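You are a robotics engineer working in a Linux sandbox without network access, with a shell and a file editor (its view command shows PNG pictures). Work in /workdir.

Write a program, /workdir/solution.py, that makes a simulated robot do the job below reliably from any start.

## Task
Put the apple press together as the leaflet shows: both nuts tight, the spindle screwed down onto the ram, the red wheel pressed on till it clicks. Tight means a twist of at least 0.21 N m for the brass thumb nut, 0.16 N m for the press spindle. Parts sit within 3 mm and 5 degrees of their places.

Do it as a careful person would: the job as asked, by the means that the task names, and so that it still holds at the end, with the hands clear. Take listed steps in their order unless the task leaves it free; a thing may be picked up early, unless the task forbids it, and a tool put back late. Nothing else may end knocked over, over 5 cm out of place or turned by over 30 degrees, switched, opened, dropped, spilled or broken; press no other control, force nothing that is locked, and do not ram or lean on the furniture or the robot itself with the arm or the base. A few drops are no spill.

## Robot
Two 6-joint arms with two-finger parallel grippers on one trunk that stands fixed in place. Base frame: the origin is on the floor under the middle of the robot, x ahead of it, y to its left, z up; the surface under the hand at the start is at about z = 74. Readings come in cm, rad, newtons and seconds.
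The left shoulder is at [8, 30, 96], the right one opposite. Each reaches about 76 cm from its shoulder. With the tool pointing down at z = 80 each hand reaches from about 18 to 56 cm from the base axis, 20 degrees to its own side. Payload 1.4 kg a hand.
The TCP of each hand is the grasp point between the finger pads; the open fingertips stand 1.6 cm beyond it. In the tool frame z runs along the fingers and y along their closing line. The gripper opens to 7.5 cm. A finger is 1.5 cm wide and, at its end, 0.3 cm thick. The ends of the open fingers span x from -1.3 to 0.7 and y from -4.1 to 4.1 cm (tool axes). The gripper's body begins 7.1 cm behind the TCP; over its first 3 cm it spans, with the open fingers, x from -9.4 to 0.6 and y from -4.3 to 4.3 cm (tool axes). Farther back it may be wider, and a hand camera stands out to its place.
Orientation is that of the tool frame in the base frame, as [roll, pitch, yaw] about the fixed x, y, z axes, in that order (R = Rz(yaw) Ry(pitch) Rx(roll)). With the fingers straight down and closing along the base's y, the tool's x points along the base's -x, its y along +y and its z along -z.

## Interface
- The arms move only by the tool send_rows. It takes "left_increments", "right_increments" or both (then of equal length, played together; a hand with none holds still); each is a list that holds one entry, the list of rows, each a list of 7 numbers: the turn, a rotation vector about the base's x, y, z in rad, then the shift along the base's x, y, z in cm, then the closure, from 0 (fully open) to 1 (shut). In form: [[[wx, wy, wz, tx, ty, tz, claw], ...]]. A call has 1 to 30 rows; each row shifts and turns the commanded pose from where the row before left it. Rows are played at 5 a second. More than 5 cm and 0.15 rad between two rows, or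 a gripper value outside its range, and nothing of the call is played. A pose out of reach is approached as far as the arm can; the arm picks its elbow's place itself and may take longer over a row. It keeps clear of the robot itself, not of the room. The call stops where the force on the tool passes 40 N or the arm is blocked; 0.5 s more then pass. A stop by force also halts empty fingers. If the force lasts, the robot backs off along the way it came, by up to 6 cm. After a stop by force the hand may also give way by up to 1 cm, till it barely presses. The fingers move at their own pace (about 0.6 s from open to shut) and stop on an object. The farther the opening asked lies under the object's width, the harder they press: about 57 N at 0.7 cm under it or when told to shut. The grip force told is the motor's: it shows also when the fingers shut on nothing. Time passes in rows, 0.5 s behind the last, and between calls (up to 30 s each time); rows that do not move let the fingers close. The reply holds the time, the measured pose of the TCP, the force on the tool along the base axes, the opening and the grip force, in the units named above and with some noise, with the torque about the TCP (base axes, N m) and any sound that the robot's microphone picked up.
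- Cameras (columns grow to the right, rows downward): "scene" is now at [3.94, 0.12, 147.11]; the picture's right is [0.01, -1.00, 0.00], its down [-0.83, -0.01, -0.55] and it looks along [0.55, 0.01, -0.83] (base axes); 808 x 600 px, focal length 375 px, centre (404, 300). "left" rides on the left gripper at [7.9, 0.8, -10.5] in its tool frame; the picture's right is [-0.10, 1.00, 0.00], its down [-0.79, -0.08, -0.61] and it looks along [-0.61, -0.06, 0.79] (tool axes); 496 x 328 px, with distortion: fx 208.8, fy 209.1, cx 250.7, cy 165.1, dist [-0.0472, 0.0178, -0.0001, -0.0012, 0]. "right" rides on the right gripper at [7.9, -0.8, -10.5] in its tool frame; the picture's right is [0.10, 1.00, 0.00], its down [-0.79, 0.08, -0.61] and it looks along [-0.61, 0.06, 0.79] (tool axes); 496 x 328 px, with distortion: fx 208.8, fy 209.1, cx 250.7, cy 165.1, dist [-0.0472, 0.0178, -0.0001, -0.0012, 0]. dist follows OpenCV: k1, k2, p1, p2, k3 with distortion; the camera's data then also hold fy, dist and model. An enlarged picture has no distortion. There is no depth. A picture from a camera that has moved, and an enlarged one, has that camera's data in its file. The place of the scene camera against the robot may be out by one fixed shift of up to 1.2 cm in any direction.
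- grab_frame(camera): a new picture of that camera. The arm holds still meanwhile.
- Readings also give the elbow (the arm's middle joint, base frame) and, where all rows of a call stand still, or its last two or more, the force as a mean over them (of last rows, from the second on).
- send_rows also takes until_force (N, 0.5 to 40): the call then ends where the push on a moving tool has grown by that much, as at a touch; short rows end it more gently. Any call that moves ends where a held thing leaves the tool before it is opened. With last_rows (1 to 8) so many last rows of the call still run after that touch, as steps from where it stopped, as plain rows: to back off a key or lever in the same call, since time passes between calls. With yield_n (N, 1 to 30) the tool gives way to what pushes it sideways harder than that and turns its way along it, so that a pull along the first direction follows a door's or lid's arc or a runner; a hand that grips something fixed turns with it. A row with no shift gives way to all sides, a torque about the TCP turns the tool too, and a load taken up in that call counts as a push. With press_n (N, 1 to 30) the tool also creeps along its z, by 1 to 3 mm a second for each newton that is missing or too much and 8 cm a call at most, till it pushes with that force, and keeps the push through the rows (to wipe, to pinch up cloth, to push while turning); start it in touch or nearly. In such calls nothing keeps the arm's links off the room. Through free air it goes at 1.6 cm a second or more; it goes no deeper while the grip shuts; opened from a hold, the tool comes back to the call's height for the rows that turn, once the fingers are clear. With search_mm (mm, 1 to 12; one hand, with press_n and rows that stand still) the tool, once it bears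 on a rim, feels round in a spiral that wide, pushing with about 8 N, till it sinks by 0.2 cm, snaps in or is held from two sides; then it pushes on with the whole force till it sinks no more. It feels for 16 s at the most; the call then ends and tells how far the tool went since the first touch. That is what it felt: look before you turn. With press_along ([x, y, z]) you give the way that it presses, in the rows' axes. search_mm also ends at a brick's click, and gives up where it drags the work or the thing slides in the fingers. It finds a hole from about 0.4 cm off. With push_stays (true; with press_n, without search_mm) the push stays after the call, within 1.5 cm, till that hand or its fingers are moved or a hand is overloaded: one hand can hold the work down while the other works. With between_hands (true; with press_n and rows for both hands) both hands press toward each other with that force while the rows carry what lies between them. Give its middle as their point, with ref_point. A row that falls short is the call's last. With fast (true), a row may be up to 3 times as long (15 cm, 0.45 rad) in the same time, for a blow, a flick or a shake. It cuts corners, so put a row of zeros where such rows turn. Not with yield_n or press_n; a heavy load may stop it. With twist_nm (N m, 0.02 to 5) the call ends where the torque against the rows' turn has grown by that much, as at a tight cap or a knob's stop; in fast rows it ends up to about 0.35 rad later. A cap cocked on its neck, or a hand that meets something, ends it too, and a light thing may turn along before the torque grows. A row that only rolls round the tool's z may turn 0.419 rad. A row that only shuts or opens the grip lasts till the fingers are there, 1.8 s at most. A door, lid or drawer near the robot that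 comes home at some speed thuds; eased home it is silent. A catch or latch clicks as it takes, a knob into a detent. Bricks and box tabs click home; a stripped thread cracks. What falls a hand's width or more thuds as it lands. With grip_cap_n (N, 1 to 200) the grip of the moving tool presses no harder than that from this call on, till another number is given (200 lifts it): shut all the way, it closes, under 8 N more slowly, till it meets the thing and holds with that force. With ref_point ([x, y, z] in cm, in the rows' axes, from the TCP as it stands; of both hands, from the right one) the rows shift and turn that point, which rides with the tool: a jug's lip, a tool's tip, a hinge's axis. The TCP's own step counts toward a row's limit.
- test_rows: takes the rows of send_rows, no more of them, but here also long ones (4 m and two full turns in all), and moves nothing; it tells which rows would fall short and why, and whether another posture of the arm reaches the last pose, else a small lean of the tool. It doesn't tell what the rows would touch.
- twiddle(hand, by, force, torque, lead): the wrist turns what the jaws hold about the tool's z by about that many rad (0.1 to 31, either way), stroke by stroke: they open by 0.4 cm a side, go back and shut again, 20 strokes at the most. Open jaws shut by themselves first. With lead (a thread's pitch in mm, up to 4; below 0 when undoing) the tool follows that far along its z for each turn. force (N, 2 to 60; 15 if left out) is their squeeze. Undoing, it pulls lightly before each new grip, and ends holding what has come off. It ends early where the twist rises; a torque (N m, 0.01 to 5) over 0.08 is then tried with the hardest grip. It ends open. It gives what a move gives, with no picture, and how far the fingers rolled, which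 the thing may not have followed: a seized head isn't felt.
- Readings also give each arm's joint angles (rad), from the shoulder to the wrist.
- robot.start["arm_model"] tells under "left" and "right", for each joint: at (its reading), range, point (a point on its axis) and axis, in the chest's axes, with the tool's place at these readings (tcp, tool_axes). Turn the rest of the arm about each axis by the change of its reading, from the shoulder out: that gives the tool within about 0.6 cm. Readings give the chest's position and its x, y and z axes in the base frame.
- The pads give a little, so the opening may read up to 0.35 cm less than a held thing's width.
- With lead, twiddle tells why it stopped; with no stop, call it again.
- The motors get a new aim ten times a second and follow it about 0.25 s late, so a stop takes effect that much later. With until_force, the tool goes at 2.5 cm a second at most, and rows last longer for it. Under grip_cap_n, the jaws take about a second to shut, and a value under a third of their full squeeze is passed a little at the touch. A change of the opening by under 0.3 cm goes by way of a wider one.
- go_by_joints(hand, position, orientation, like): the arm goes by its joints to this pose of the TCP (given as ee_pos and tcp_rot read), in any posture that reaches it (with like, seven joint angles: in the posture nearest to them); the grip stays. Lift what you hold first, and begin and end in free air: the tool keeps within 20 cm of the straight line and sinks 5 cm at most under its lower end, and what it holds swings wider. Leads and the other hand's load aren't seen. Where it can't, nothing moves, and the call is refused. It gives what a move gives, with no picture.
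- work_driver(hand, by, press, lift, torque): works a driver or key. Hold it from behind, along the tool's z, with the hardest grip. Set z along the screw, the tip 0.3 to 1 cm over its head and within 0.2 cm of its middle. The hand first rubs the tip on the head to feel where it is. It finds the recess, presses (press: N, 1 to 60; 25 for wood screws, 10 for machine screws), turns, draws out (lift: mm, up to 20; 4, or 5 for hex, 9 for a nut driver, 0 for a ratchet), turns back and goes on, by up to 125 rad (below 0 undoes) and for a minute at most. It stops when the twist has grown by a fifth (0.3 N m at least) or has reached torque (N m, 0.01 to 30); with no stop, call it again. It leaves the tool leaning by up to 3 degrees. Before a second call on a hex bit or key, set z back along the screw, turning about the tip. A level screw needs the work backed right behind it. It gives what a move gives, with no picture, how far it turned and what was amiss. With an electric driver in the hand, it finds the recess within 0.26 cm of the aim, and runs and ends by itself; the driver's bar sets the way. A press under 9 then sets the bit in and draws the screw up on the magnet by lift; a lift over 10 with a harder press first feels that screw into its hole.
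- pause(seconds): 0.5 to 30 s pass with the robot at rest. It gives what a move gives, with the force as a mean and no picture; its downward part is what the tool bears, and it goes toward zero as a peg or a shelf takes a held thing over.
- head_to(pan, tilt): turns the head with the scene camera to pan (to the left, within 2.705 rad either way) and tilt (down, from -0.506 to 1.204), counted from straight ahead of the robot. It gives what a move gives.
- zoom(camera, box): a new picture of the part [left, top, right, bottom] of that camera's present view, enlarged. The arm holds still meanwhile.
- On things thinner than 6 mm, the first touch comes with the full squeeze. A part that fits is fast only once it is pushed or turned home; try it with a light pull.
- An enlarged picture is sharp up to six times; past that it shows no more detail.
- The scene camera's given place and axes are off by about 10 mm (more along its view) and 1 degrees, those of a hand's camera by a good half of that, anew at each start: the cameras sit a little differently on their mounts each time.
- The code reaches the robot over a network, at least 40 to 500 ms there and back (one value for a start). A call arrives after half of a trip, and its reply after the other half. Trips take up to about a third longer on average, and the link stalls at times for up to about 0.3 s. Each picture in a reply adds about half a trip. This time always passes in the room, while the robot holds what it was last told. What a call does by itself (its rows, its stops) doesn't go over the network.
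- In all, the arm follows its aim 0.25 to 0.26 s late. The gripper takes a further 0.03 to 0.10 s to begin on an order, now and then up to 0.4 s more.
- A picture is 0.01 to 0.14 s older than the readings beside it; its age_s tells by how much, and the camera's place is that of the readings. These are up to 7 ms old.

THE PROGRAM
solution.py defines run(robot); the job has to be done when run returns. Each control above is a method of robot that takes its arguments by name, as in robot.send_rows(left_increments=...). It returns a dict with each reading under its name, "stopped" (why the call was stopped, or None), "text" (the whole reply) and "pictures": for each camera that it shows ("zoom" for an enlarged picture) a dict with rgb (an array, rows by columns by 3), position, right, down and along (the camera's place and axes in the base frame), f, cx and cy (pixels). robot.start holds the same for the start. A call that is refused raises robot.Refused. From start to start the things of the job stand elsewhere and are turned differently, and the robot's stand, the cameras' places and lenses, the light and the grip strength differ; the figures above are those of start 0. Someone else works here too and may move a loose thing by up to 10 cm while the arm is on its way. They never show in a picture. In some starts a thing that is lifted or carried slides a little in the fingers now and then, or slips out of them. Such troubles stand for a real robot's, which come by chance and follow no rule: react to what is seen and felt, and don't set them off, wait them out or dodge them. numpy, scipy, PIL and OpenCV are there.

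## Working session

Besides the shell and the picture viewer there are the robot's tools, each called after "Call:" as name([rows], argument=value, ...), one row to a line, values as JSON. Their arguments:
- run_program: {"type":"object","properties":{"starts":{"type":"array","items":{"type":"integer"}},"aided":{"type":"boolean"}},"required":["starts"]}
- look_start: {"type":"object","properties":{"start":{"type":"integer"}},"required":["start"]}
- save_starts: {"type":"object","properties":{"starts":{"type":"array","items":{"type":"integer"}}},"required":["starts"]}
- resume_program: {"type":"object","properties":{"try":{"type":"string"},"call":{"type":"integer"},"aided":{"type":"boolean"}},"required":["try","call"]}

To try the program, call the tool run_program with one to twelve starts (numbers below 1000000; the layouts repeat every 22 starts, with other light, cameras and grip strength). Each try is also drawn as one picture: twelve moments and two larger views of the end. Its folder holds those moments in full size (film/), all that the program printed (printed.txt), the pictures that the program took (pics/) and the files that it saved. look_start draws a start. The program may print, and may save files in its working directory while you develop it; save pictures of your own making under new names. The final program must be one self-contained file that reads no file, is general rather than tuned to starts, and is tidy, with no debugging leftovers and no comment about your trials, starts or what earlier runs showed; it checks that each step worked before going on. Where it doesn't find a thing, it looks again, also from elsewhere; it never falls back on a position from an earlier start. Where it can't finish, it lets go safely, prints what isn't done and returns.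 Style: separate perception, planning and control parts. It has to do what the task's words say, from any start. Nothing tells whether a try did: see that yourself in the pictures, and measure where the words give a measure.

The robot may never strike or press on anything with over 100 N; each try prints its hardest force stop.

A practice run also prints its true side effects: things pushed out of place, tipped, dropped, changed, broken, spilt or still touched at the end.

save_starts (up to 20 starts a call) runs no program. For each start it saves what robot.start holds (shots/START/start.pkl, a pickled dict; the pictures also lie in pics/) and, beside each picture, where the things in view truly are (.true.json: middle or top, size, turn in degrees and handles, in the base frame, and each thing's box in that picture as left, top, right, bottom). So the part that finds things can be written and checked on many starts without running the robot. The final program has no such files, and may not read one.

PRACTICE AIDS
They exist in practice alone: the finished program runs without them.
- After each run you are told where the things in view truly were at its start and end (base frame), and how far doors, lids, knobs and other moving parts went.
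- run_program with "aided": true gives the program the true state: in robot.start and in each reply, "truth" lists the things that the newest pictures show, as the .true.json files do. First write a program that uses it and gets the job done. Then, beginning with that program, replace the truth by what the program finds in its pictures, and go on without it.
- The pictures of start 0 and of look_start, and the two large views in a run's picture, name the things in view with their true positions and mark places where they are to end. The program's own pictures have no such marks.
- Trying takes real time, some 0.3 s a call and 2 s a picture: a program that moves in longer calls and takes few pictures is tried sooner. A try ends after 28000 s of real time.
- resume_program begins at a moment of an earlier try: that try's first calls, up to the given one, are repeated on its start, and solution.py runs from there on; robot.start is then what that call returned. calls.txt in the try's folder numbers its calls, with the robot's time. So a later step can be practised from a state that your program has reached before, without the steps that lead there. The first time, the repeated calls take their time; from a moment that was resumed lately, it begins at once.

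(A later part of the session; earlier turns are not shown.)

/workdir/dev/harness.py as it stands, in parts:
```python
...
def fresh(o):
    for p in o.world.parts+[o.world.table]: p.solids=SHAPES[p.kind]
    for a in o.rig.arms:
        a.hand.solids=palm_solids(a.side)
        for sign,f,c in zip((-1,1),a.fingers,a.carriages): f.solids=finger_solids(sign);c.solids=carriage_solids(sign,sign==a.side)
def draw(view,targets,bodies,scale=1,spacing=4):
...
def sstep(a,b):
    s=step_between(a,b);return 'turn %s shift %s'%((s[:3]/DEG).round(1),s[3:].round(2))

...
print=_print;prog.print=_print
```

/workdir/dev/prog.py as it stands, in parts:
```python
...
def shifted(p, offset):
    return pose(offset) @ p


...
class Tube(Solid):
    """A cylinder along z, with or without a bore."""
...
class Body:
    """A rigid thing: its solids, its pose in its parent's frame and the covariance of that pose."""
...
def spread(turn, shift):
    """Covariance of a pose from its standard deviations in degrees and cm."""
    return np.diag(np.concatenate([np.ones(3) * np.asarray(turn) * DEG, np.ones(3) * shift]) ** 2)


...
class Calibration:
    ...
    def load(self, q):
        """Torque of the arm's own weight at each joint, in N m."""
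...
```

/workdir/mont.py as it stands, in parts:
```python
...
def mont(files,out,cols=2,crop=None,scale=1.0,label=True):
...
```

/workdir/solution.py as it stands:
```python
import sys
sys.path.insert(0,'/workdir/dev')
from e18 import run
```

View /workdir/v/a.png

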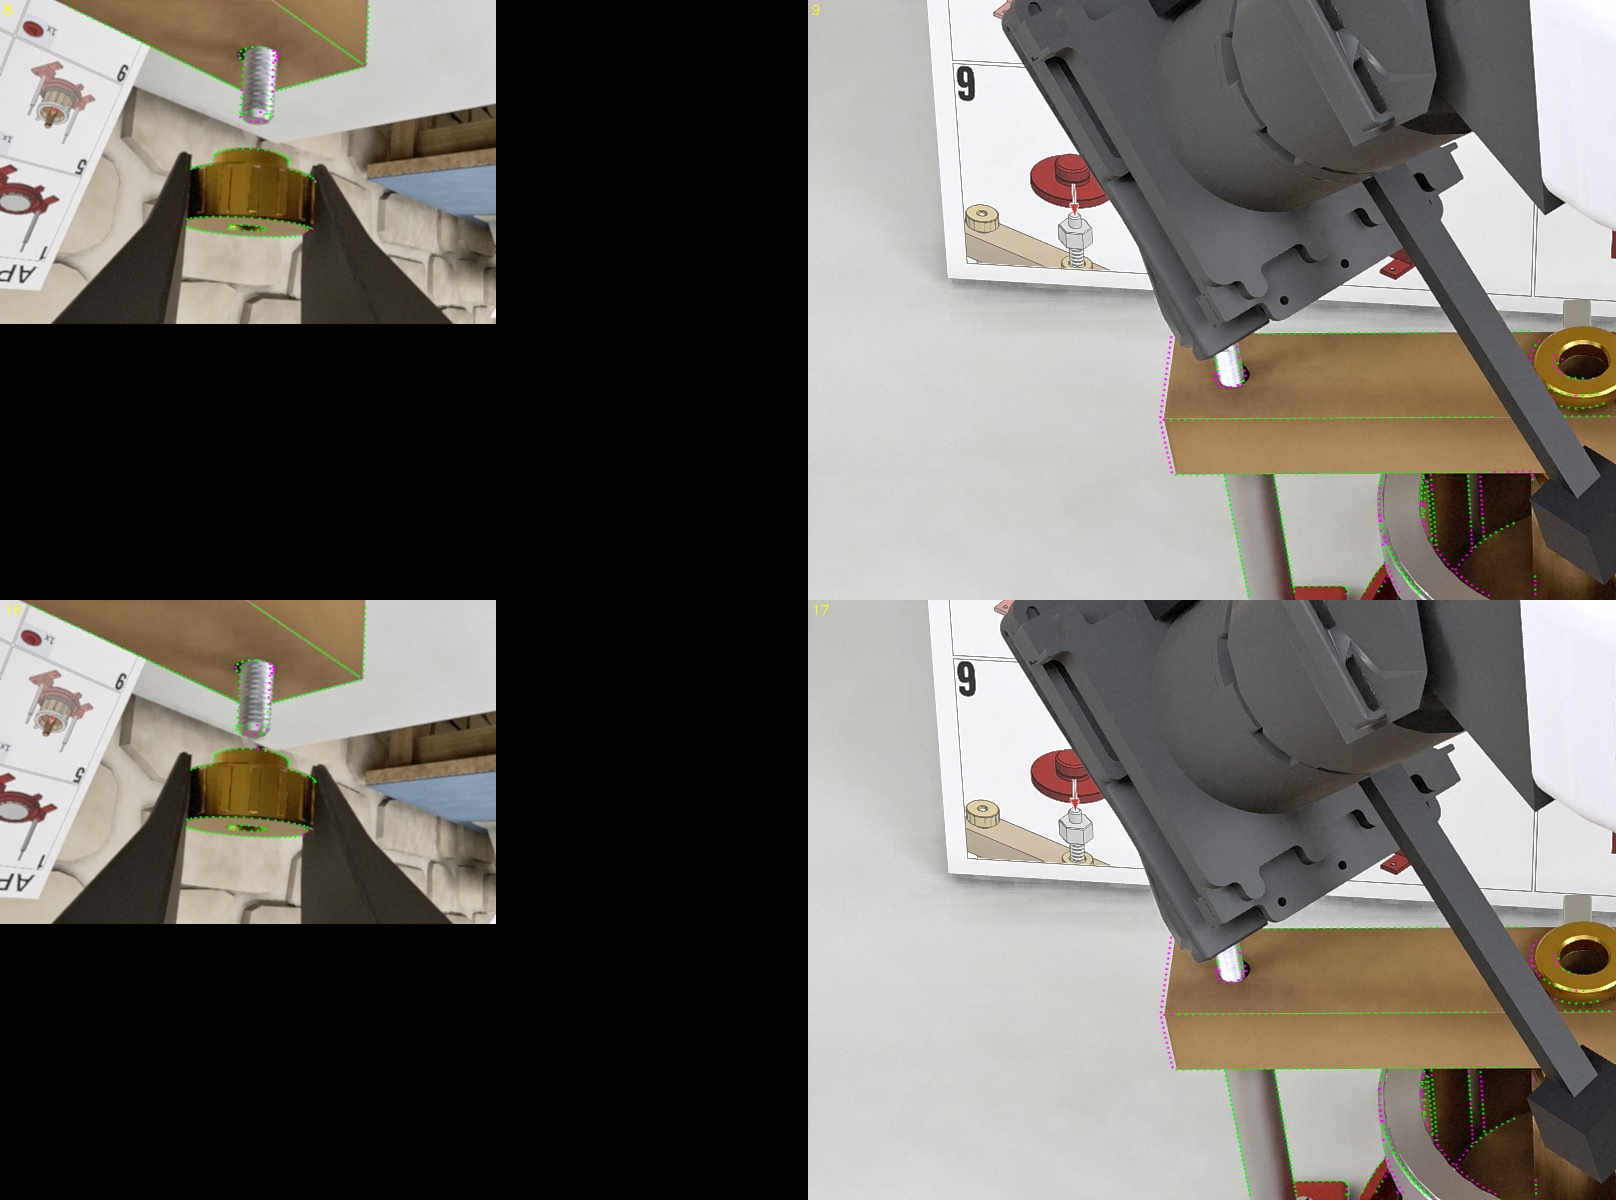

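```bash
cd /workdir/dev; cat > t51.py <<'E'
from e6 import *
views=pickle.load(open('/workdir/runs/035_start0/views.pkl','rb'))
j=pickle.load(open('/workdir/runs/035_start0/looked.pkl','rb'));fresh(j);W=j.world;nut=j.m.part;seat=j.m.station
nut.solids=[Tube(BRASS,1.535,0.57,1.62),Tube(BRASS,1.46,0.5,1.7,0.47),Tube(BRASS,0.88,0.04,0.5)]
nut.local=shifted(seat.where,0.74*Z);ims=[]
beam=W.one('beam')
for v,T in views:
    cam=Body('c',[],T,cov=spread(.3,.25));v.camera=cam
    f=Fit([v],[nut,W.one('press')],[W.table]+W.parts,[cam],passes=4);print(sstep(T,cam.pose),'along %.2f'%((cam.position-T[:3,3])@T[:3,2]),f.support[nut],'dist',np.linalg.norm(cam.position-nut.position))
    ims.append(draw(v,[nut,W.one('press'),beam],[W.table]+W.parts,1.6,5))
mont(ims,'/workdir/v/a.png',2)
E
python3 t51.py
```

```text
turn [ 0.  0. -0.] shift [ 0.09 -0.02 -0.11] along 0.09 0.9807692307692307 dist 13.811365894477639
turn [ 0.   0.1 -0. ] shift [ 0.08 -0.01 -0.04] along 0.07 0.9645390070921985 dist 12.730662023377834
turn [-0.1  0.  -0. ] shift [ 0.05 -0.02 -0.03] along 0.03 0.9620253164556962 dist 12.029853357992188
turn [0. 0. 0.] shift [ 0.04  0.12 -0.07] along 0.12 0.9432624113475178 dist 12.831256730329702
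```

View /workdir/v/a.png

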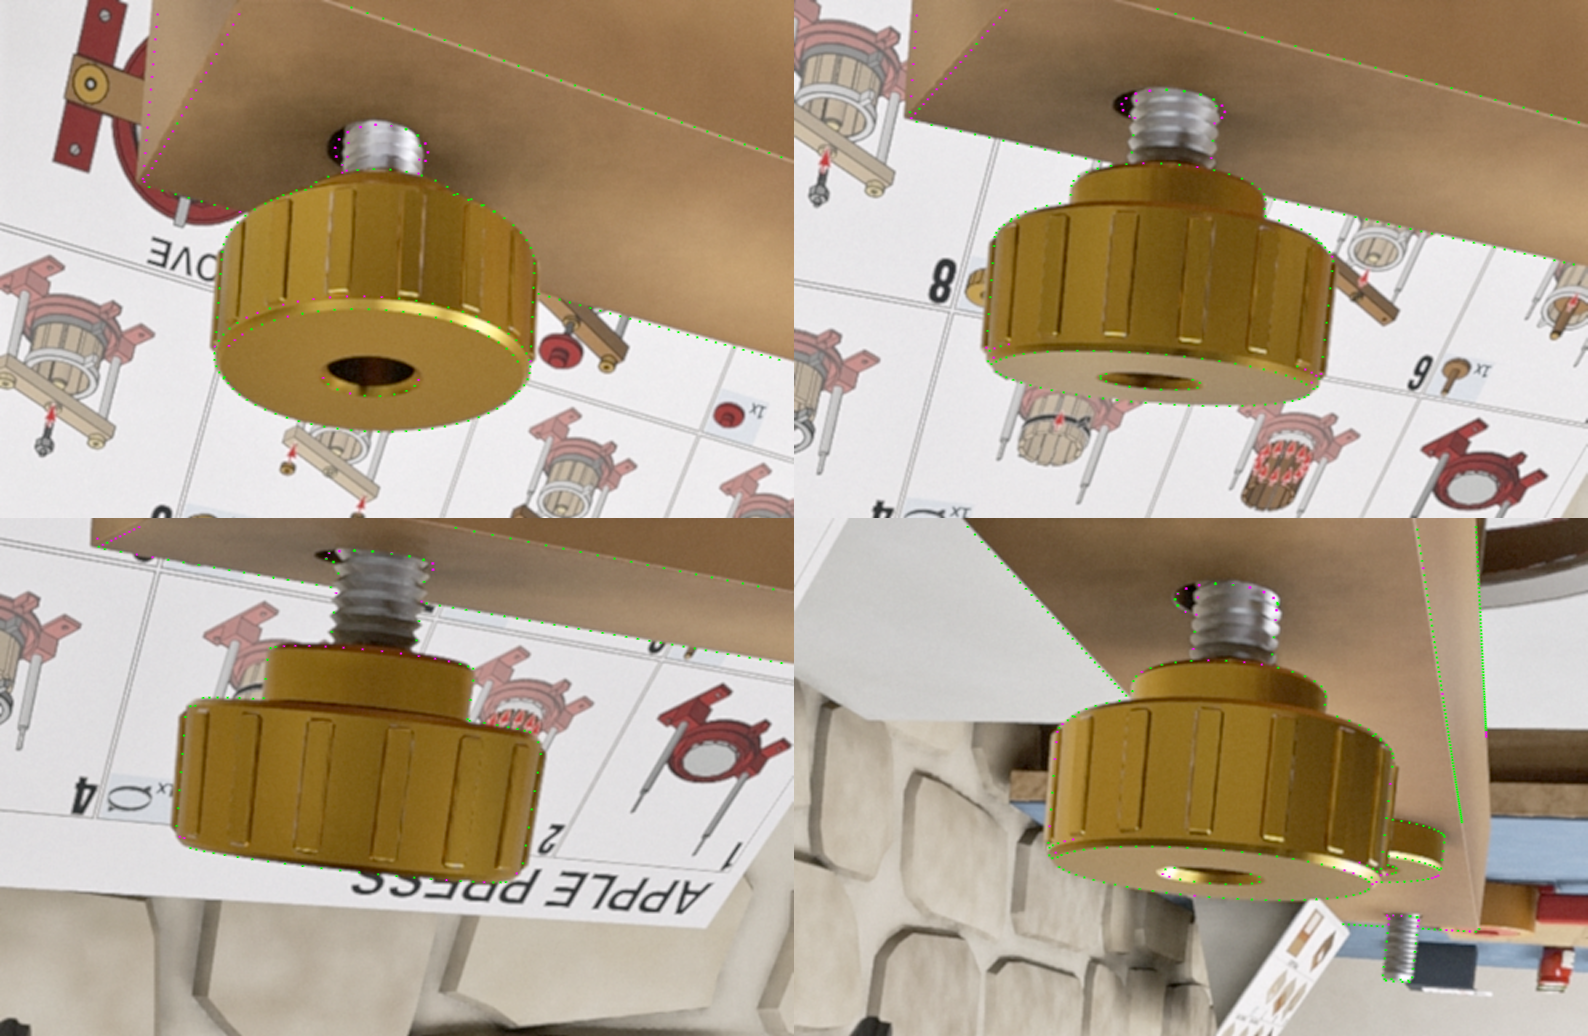

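```bash
cd /workdir; ls; wc -l src/*.py; ls dev; cat build.py
```

```text
__pycache__
build.py
dev
mont.py
ov.py
pics
runs
shots
solution.py
src
start0
v
    80 src/10_geometry.py
   175 src/20_solids.py
    81 src/30_kinematics.py
   291 src/40_edges.py
   154 src/50_models.py
    74 src/55_world.py
   157 src/57_search.py
    90 src/60_calibration.py
   231 src/70_arm.py
    74 src/75_sight.py
    87 src/77_survey.py
   117 src/80_routes.py
   110 src/82_grasps.py
   178 src/83_planner.py
    49 src/84_seats.py
    97 src/85_moves.py
   191 src/87_handling.py
    65 src/88_fastening.py
  2301 total
__pycache__
cam0.pkl
cam1.pkl
data.py
dims.py
e1.py
e10.py
e11.py
e12.py
e13.py
e14.py
e15.py
e16.py
e17.py
e18.py
e2.py
e3.py
e4.py
e5.py
e6.py
e7.py
e8.py
e9.py
grip.pkl
harness.py
lib0.py
photos0.pkl
photos1.pkl
prog.py
t1.py
t10.py
t11.py
t12.py
t13.py
t14.py
t15.py
t16.py
t17.py
t2.py
t20.py
t21.py
t22.py
t23.py
t3.py
t30.py
t31.py
t4.py
t40.py
t41.py
t42.py
t43.py
t44.py
t45.py
t46.py
t47.py
t5.py
t50.py
t51.py
t6.py
t7.py
t8.py
t9.py
world0.pkl
world1.pkl
world10.pkl
world11.pkl
world12.pkl
world13.pkl
world14.pkl
world15.pkl
world16.pkl
world17.pkl
world18.pkl
world19.pkl
world2.pkl
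world3.pkl
world4.pkl
world5.pkl
world6.pkl
world7.pkl
world8.pkl
world9.pkl
import glob,sys
s=''.join(open(f).read() for f in sorted(glob.glob('/workdir/src/*.py')))
open('/workdir/dev/prog.py','w').write(s)
if len(sys.argv)>1: open('/workdir/solution.py','w').write(s)
```

```bash
cd /workdir; cat src/10_geometry.py src/20_solids.py src/30_kinematics.py
```

```text
import functools
import itertools

import cv2
import numpy as np
from scipy.linalg import block_diag, eigh
from scipy.spatial import ConvexHull, KDTree
from scipy.spatial.transform import Rotation

# =============================================================================
# Geometry. Lengths are in cm, angles in rad, poses are 4 x 4 matrices.
# =============================================================================

X, Y, Z = np.eye(3)
DEG = np.pi / 180


def unit(v):
    v = np.asarray(v, float)
    return v / np.maximum(np.linalg.norm(v, axis=-1, keepdims=True), 1e-12)


def rot(vector):
    """Rotation matrix of a rotation vector."""
    return Rotation.from_rotvec(np.array(vector, float)).as_matrix()


def rotvec(matrix):
    return Rotation.from_matrix(np.array(matrix)).as_rotvec()


def pose(position=(0, 0, 0), rotation=None):
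    result = np.eye(4)
    result[:3, 3] = position
    if rotation is not None:
        result[:3, :3] = rotation
    return result


def upright(x, y, z, yaw=0.0):
    return pose((x, y, z), rot(Z * yaw))


def inv(p):
    return pose(-p[:3, :3].T @ p[:3, 3], p[:3, :3].T)


def apply(p, points):
    return np.asarray(points, float) @ p[:3, :3].T + p[:3, 3]


def shifted(p, offset):
    return pose(offset) @ p


def turned(p, vector, about):
    """The pose turned by a rotation vector about a point."""
    r = rot(vector)
    return pose(np.asarray(about) - r @ about, r) @ p


def step_between(a, b):
    """Turn and shift, in base axes, that lead from pose a to pose b."""
    return np.concatenate([rotvec(b[:3, :3] @ a[:3, :3].T), b[:3, 3] - a[:3, 3]])


def stepped(p, step):
    return pose(p[:3, 3] + step[3:], rot(step[:3]) @ p[:3, :3])


def yaw_of(p):
    return np.arctan2(p[1, 0], p[0, 0])


def tilt_of(p):
    return np.arccos(np.clip(p[2, 2], -1, 1))


def wrap(angle, period=2 * np.pi):
    return (angle + period / 2) % period - period / 2


# =============================================================================
# Solids and bodies
# =============================================================================

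RED, WOOD, BRASS, STEEL, BLACK, ROBOT, TABLE, ROOM = range(8)


class Solid:
    """A convex piece or a tube, in the frame of the body that it belongs to."""

    def __init__(self, material, low, high, at):
        self.material = material
        self.at = np.eye(4) if at is None else at
        self.from_body = inv(self.at)
        self.centre = apply(self.at, (np.asarray(low) + high) / 2)
        self.reach = np.linalg.norm(np.asarray(high) - low) / 2
        corners = apply(self.at, list(itertools.product(*zip(low, high))))
        self.low, self.high = corners.min(0), corners.max(0)


class Hull(Solid):
    """The convex hull of some corners; its edges may be bevelled."""

    def __init__(self, material, corners, at=None, bevel=0.0):
        self.corners, self.bevel = np.array(corners, float), bevel
        super().__init__(material, self.corners.min(0), self.corners.max(0), at)
        planes = ConvexHull(self.corners).equations
        self.planes = planes[np.sort(np.unique(planes.round(5) + 0.0, axis=0, return_index=True)[1])]
        touches = np.abs(self.corners @ self.planes[:, :3].T + self.planes[:, 3]) < 1e-4
        self.sides = np.array([(i, j, *np.flatnonzero(touches[i] & touches[j])[:2])
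                               for i, j in itertools.combinations(range(len(self.corners)), 2)
                               if np.sum(touches[i] & touches[j]) >= 2])

    def distance(self, points):
        return (apply(self.from_body, points) @ self.planes[:, :3].T + self.planes[:, 3]).max(-1)

    def hit(self, eye, rays):
        """Distance along each ray to the surface (inf for a miss) and the normal there."""
        normals = self.planes[:, :3] @ self.at[:3, :3].T
        height = self.planes[:, :3] @ apply(self.from_body, eye) + self.planes[:, 3]
        slope = rays @ normals.T
        t = -height / np.where(np.abs(slope) < 1e-9, 1e-9, slope)
        entering = np.where(slope <= -1e-9, t, -np.inf)
        enter, leave = entering.max(1), np.where(slope > -1e-9, t, np.inf).min(1)
        return np.where((enter < leave) & (enter > 0), enter, np.inf), normals[entering.argmax(1)]

    def edges(self, eye, spacing):
        """Points along the sharp edges, the edges' directions, and the steps from there to the edges as they are seen."""
        starts, spans = self.corners[self.sides[:, 0]], self.corners[self.sides[:, 1]] - self.corners[self.sides[:, 0]]
        counts = (np.linalg.norm(spans, axis=1) / spacing + 0.3).astype(int)
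        side = np.repeat(np.arange(len(counts)), counts)
        share = (np.cumsum(counts)[side] - np.arange(len(side)) - 0.5) / counts[side]
        points = apply(self.at, starts[side] + share[:, None] * spans[side])
        first, second = (self.planes[self.sides[side, k], :3] @ self.at[:3, :3].T for k in (2, 3))
        a, b = (np.sum(normal * (eye - points), 1, keepdims=True) for normal in (first, second))
        insets = -self.bevel * np.where(a * b > 0, (first + second) / 2, np.where(np.abs(a) > np.abs(b), first, second))
        return points, unit(spans[side]) @ self.at[:3, :3].T, insets


class Tube(Solid):
    """A cylinder along z, with or without a bore."""

    def __init__(self, material, radius, bottom, top, bore=0.0, at=None):
        super().__init__(material, (-radius, -radius, bottom), (radius, radius, top), at)
        self.radius, self.bore, self.bottom, self.top = radius, bore, bottom, top
        self.reach = np.hypot(radius, (top - bottom) / 2)

    def distance(self, points):
        p = apply(self.from_body, points)
        r = np.hypot(p[..., 0], p[..., 1])
        side = np.maximum(r - self.radius, self.bore - r) if self.bore else r - self.radius
        ends = np.maximum(p[..., 2] - self.top, self.bottom - p[..., 2])
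        return np.where((side > 0) & (ends > 0), np.hypot(side, ends), np.maximum(side, ends))

    def hit(self, eye, rays):
        eye, rays = apply(self.from_body, eye), rays @ self.at[:3, :3]
        above = eye[2] > self.top
        t = ((self.top if above else self.bottom) - eye[2]) / np.where(rays[:, 2] == 0, 1e-9, rays[:, 2])
        r = np.linalg.norm(eye[:2] + t[:, None] * rays[:, :2], axis=1)
        best = np.where((t > 0) & (r < self.radius) & (r >= self.bore), t, np.inf)
        normals = np.tile(Z if above else -Z, (len(rays), 1))
        a, b = np.maximum(np.sum(rays[:, :2] ** 2, 1), 1e-12), rays[:, :2] @ eye[:2]
        for radius, sign in ((self.radius, 1), (self.bore, -1))[:2 if self.bore else 1]:
            square = b ** 2 - a * (eye[:2] @ eye[:2] - radius ** 2)
            t = (-b - sign * np.sqrt(np.maximum(square, 0))) / a
            p = eye + t[:, None] * rays
            nearer = (square > 0) & (t > 0) & (t < best) & (p[:, 2] > self.bottom) & (p[:, 2] < self.top)
            best[nearer] = t[nearer]
            normals[nearer] = sign * p[nearer] * (1, 1, 0) / radius
        return best, normals @ self.at[:3, :3].T

    def edges(self, eye, spacing):
        eye = apply(self.from_body, eye)
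        points, tangents = [], []
        for radius in (self.radius, self.bore)[:2 if self.bore else 1]:
            ring = circle(1, max(8, int(2 * np.pi * radius / spacing)))
            for height in (self.bottom, self.top):
                points.append(radius * ring + height * Z)
                tangents.append(np.cross(Z, ring))
        count = int((self.top - self.bottom) / spacing + 0.3)
        away = np.hypot(eye[0], eye[1])
        for sign in (-1, 1) if away > self.radius and count else ():
            angle = np.arctan2(eye[1], eye[0]) + sign * np.arccos(self.radius / away)
            heights = self.bottom + (np.arange(count) + 0.5) / count * (self.top - self.bottom)
            points.append(self.radius * heading(angle) + np.outer(heights, Z))
            tangents.append(np.tile(Z, (count, 1)))
        points = apply(self.at, np.vstack(points))
        return points, np.vstack(tangents) @ self.at[:3, :3].T, np.zeros_like(points)


def heading(angle):
    return np.stack([np.cos(angle), np.sin(angle), np.zeros_like(angle)], -1)


def circle(radius, count, start=0.0):
    return radius * heading(start + np.arange(count) * 2 * np.pi / count)


def prism(material, outline, bottom, top, at=None):
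    return Hull(material, [(p[0], p[1], z) for z in (bottom, top) for p in outline], at)


def box(material, xs, ys, zs, at=None, bevel=0.0):
    return Hull(material, list(itertools.product(xs, ys, zs)), at, bevel)


def rod(a, b, radius):
    """A round bar of unknown colour from a to b."""
    along = unit(b - a)
    across = unit(np.cross(along, (0.31, 0.83, 0.46)))
    at = pose(a, np.column_stack([across, np.cross(along, across), along]))
    return Tube(ROOM, radius, -radius, np.linalg.norm(b - a) + radius, at=at)


class Body:
    """A rigid thing: its solids, its pose in its parent's frame and the covariance of that pose."""

    def __init__(self, name, solids, local=None, parent=None, cov=None):
        self.name, self.solids, self.parent = name, solids, parent
        self.local = np.eye(4) if local is None else local
        self.cov = cov

    @property
    def pose(self):
        return self.local if self.parent is None else self.parent.pose @ self.local

    @property
    def position(self):
        return self.pose[:3, 3]

    def bounds(self):
        """Middle and half sizes of a box along the base's axes that holds the body."""
        low, high = np.min([s.low for s in self.solids], 0), np.max([s.high for s in self.solids], 0)
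        return apply(self.pose, (low + high) / 2), np.abs(self.pose[:3, :3]) @ (high - low) / 2

    def lineage(self):
        return [self] + (self.parent.lineage() if self.parent else [])

    def attach(self, parent):
        """Hand the body over to another parent without moving it."""
        where = self.pose
        self.parent = parent
        self.local = where if parent is None else inv(parent.pose) @ where


def corners_of(body):
    middle, reach = body.bounds()
    return middle + reach * np.array(list(itertools.product((-1, 1), repeat=3)))


def spread(turn, shift):
    """Covariance of a pose from its standard deviations in degrees and cm."""
    return np.diag(np.concatenate([np.ones(3) * np.asarray(turn) * DEG, np.ones(3) * shift]) ** 2)


# =============================================================================
# Arm kinematics
# =============================================================================

class Chain:
    """Closed-form kinematics of one arm.

    The six angles are: azimuth, shoulder, elbow, wrist pitch, wrist yaw and
    roll, each counted the same way for both arms.
    """

    SHOULDER_OUT, UPPER, FORE, FORE_BEND = 2.0, 26.4, 25.224, 0.2402
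    WRIST, HAND, CRANK = 7.4, 16.63, 4.4

    def __init__(self, model, chest):
        self.origin = np.array([*model["point"][0][:2], model["point"][1][2]]) + chest
        azimuth_sign = np.sign(model["axis"][0][2])
        ranges = np.array(model["range"])[[0, 1, 3, 4, 5, 6]]
        ranges[0] = np.sort(ranges[0] * azimuth_sign)
        ranges[4] -= np.pi / 2
        self.low, self.high = ranges.T

    def frames(self, q):
        """Origins of the six joints and rotations of the links behind them."""
        q = np.asarray(q, float)

        def about(axis, angle):
            return rot(np.multiply.outer(angle, axis))

        r1 = about(Z, q[..., 0])
        r2 = r1 @ about(Y, q[..., 1])
        r3 = r2 @ about(Y, q[..., 2])
        r4 = r3 @ about(Y, q[..., 3])
        r5 = r4 @ about(-X, q[..., 4])
        r6 = r5 @ about(Z, q[..., 5])
        shoulder = self.origin + self.SHOULDER_OUT * r1[..., 0]
        elbow = shoulder + self.UPPER * r2[..., 2]
        wrist = elbow + r3 @ (self.FORE * np.array([-np.sin(self.FORE_BEND), 0, np.cos(self.FORE_BEND)]))
        flange = wrist + self.WRIST * r4[..., 2]
        origin = np.broadcast_to(self.origin, shoulder.shape)
        return (origin, shoulder, elbow, wrist, flange, flange), (r1, r2, r3, r4, r5, r6)

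    def forward(self, q):
        points, rotations = self.frames(q)
        tool = np.zeros(np.shape(q)[:-1] + (4, 4))
        tool[..., :3, :3] = rotations[5]
        tool[..., :3, 3] = points[5] + rotations[5] @ np.array([self.CRANK, 0, self.HAND])
        tool[..., 3, 3] = 1
        return tool

    def inverse(self, tool):
        """Angles for tool poses, and how far the elbow keeps from being stretched (below 0: out of reach)."""
        x, z = tool[..., :3, 0], tool[..., :3, 2]
        flange = tool[..., :3, 3] - self.CRANK * x - self.HAND * z - self.origin
        azimuth = np.arctan2(flange[..., 1], flange[..., 0])
        c, s = np.cos(azimuth), np.sin(azimuth)
        yaw = np.arcsin(np.clip(-s * z[..., 0] + c * z[..., 1], -1, 1))
        pitch = np.arctan2(c * z[..., 0] + s * z[..., 1], z[..., 2]) % (2 * np.pi)
        out = np.hypot(flange[..., 0], flange[..., 1]) - self.SHOULDER_OUT - self.WRIST * np.sin(pitch)
        up = flange[..., 2] - self.WRIST * np.cos(pitch)
        cosine = (out ** 2 + up ** 2 - self.UPPER ** 2 - self.FORE ** 2) / (2 * self.UPPER * self.FORE)
        bend = np.arccos(np.clip(cosine, -1, 1))
        shoulder = np.arctan2(out, up) - np.arctan2(self.FORE * np.sin(bend), self.UPPER + self.FORE * np.cos(bend))
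        elbow = bend + self.FORE_BEND
        x0 = np.stack([c * np.cos(pitch), s * np.cos(pitch), -np.sin(pitch)], -1)
        roll = np.arctan2(np.sum(np.cross(x0, x) * z, -1), np.sum(x0 * x, -1))
        q = np.stack([azimuth, shoulder, elbow, pitch - shoulder - elbow, yaw, roll], -1)
        return q, np.where(cosine < 1, 0.5 * (bend - 0.2), 0.9 - cosine)

    def margin(self, q):
        """How far joint angles keep from their limits."""
        return np.minimum(q - self.low, self.high - q).min(-1)

    def jacobian(self, q):
        """Turn and shift of the tool for a unit turn of each joint."""
        points, r = self.frames(q)
        axes = np.array([Z, r[1][:, 1], r[2][:, 1], r[3][:, 1], -r[4][:, 0], r[5][:, 2]])
        lever = self.forward(q)[:3, 3] - np.array(points)
        return np.hstack([axes, np.cross(axes, lever)]).T
```

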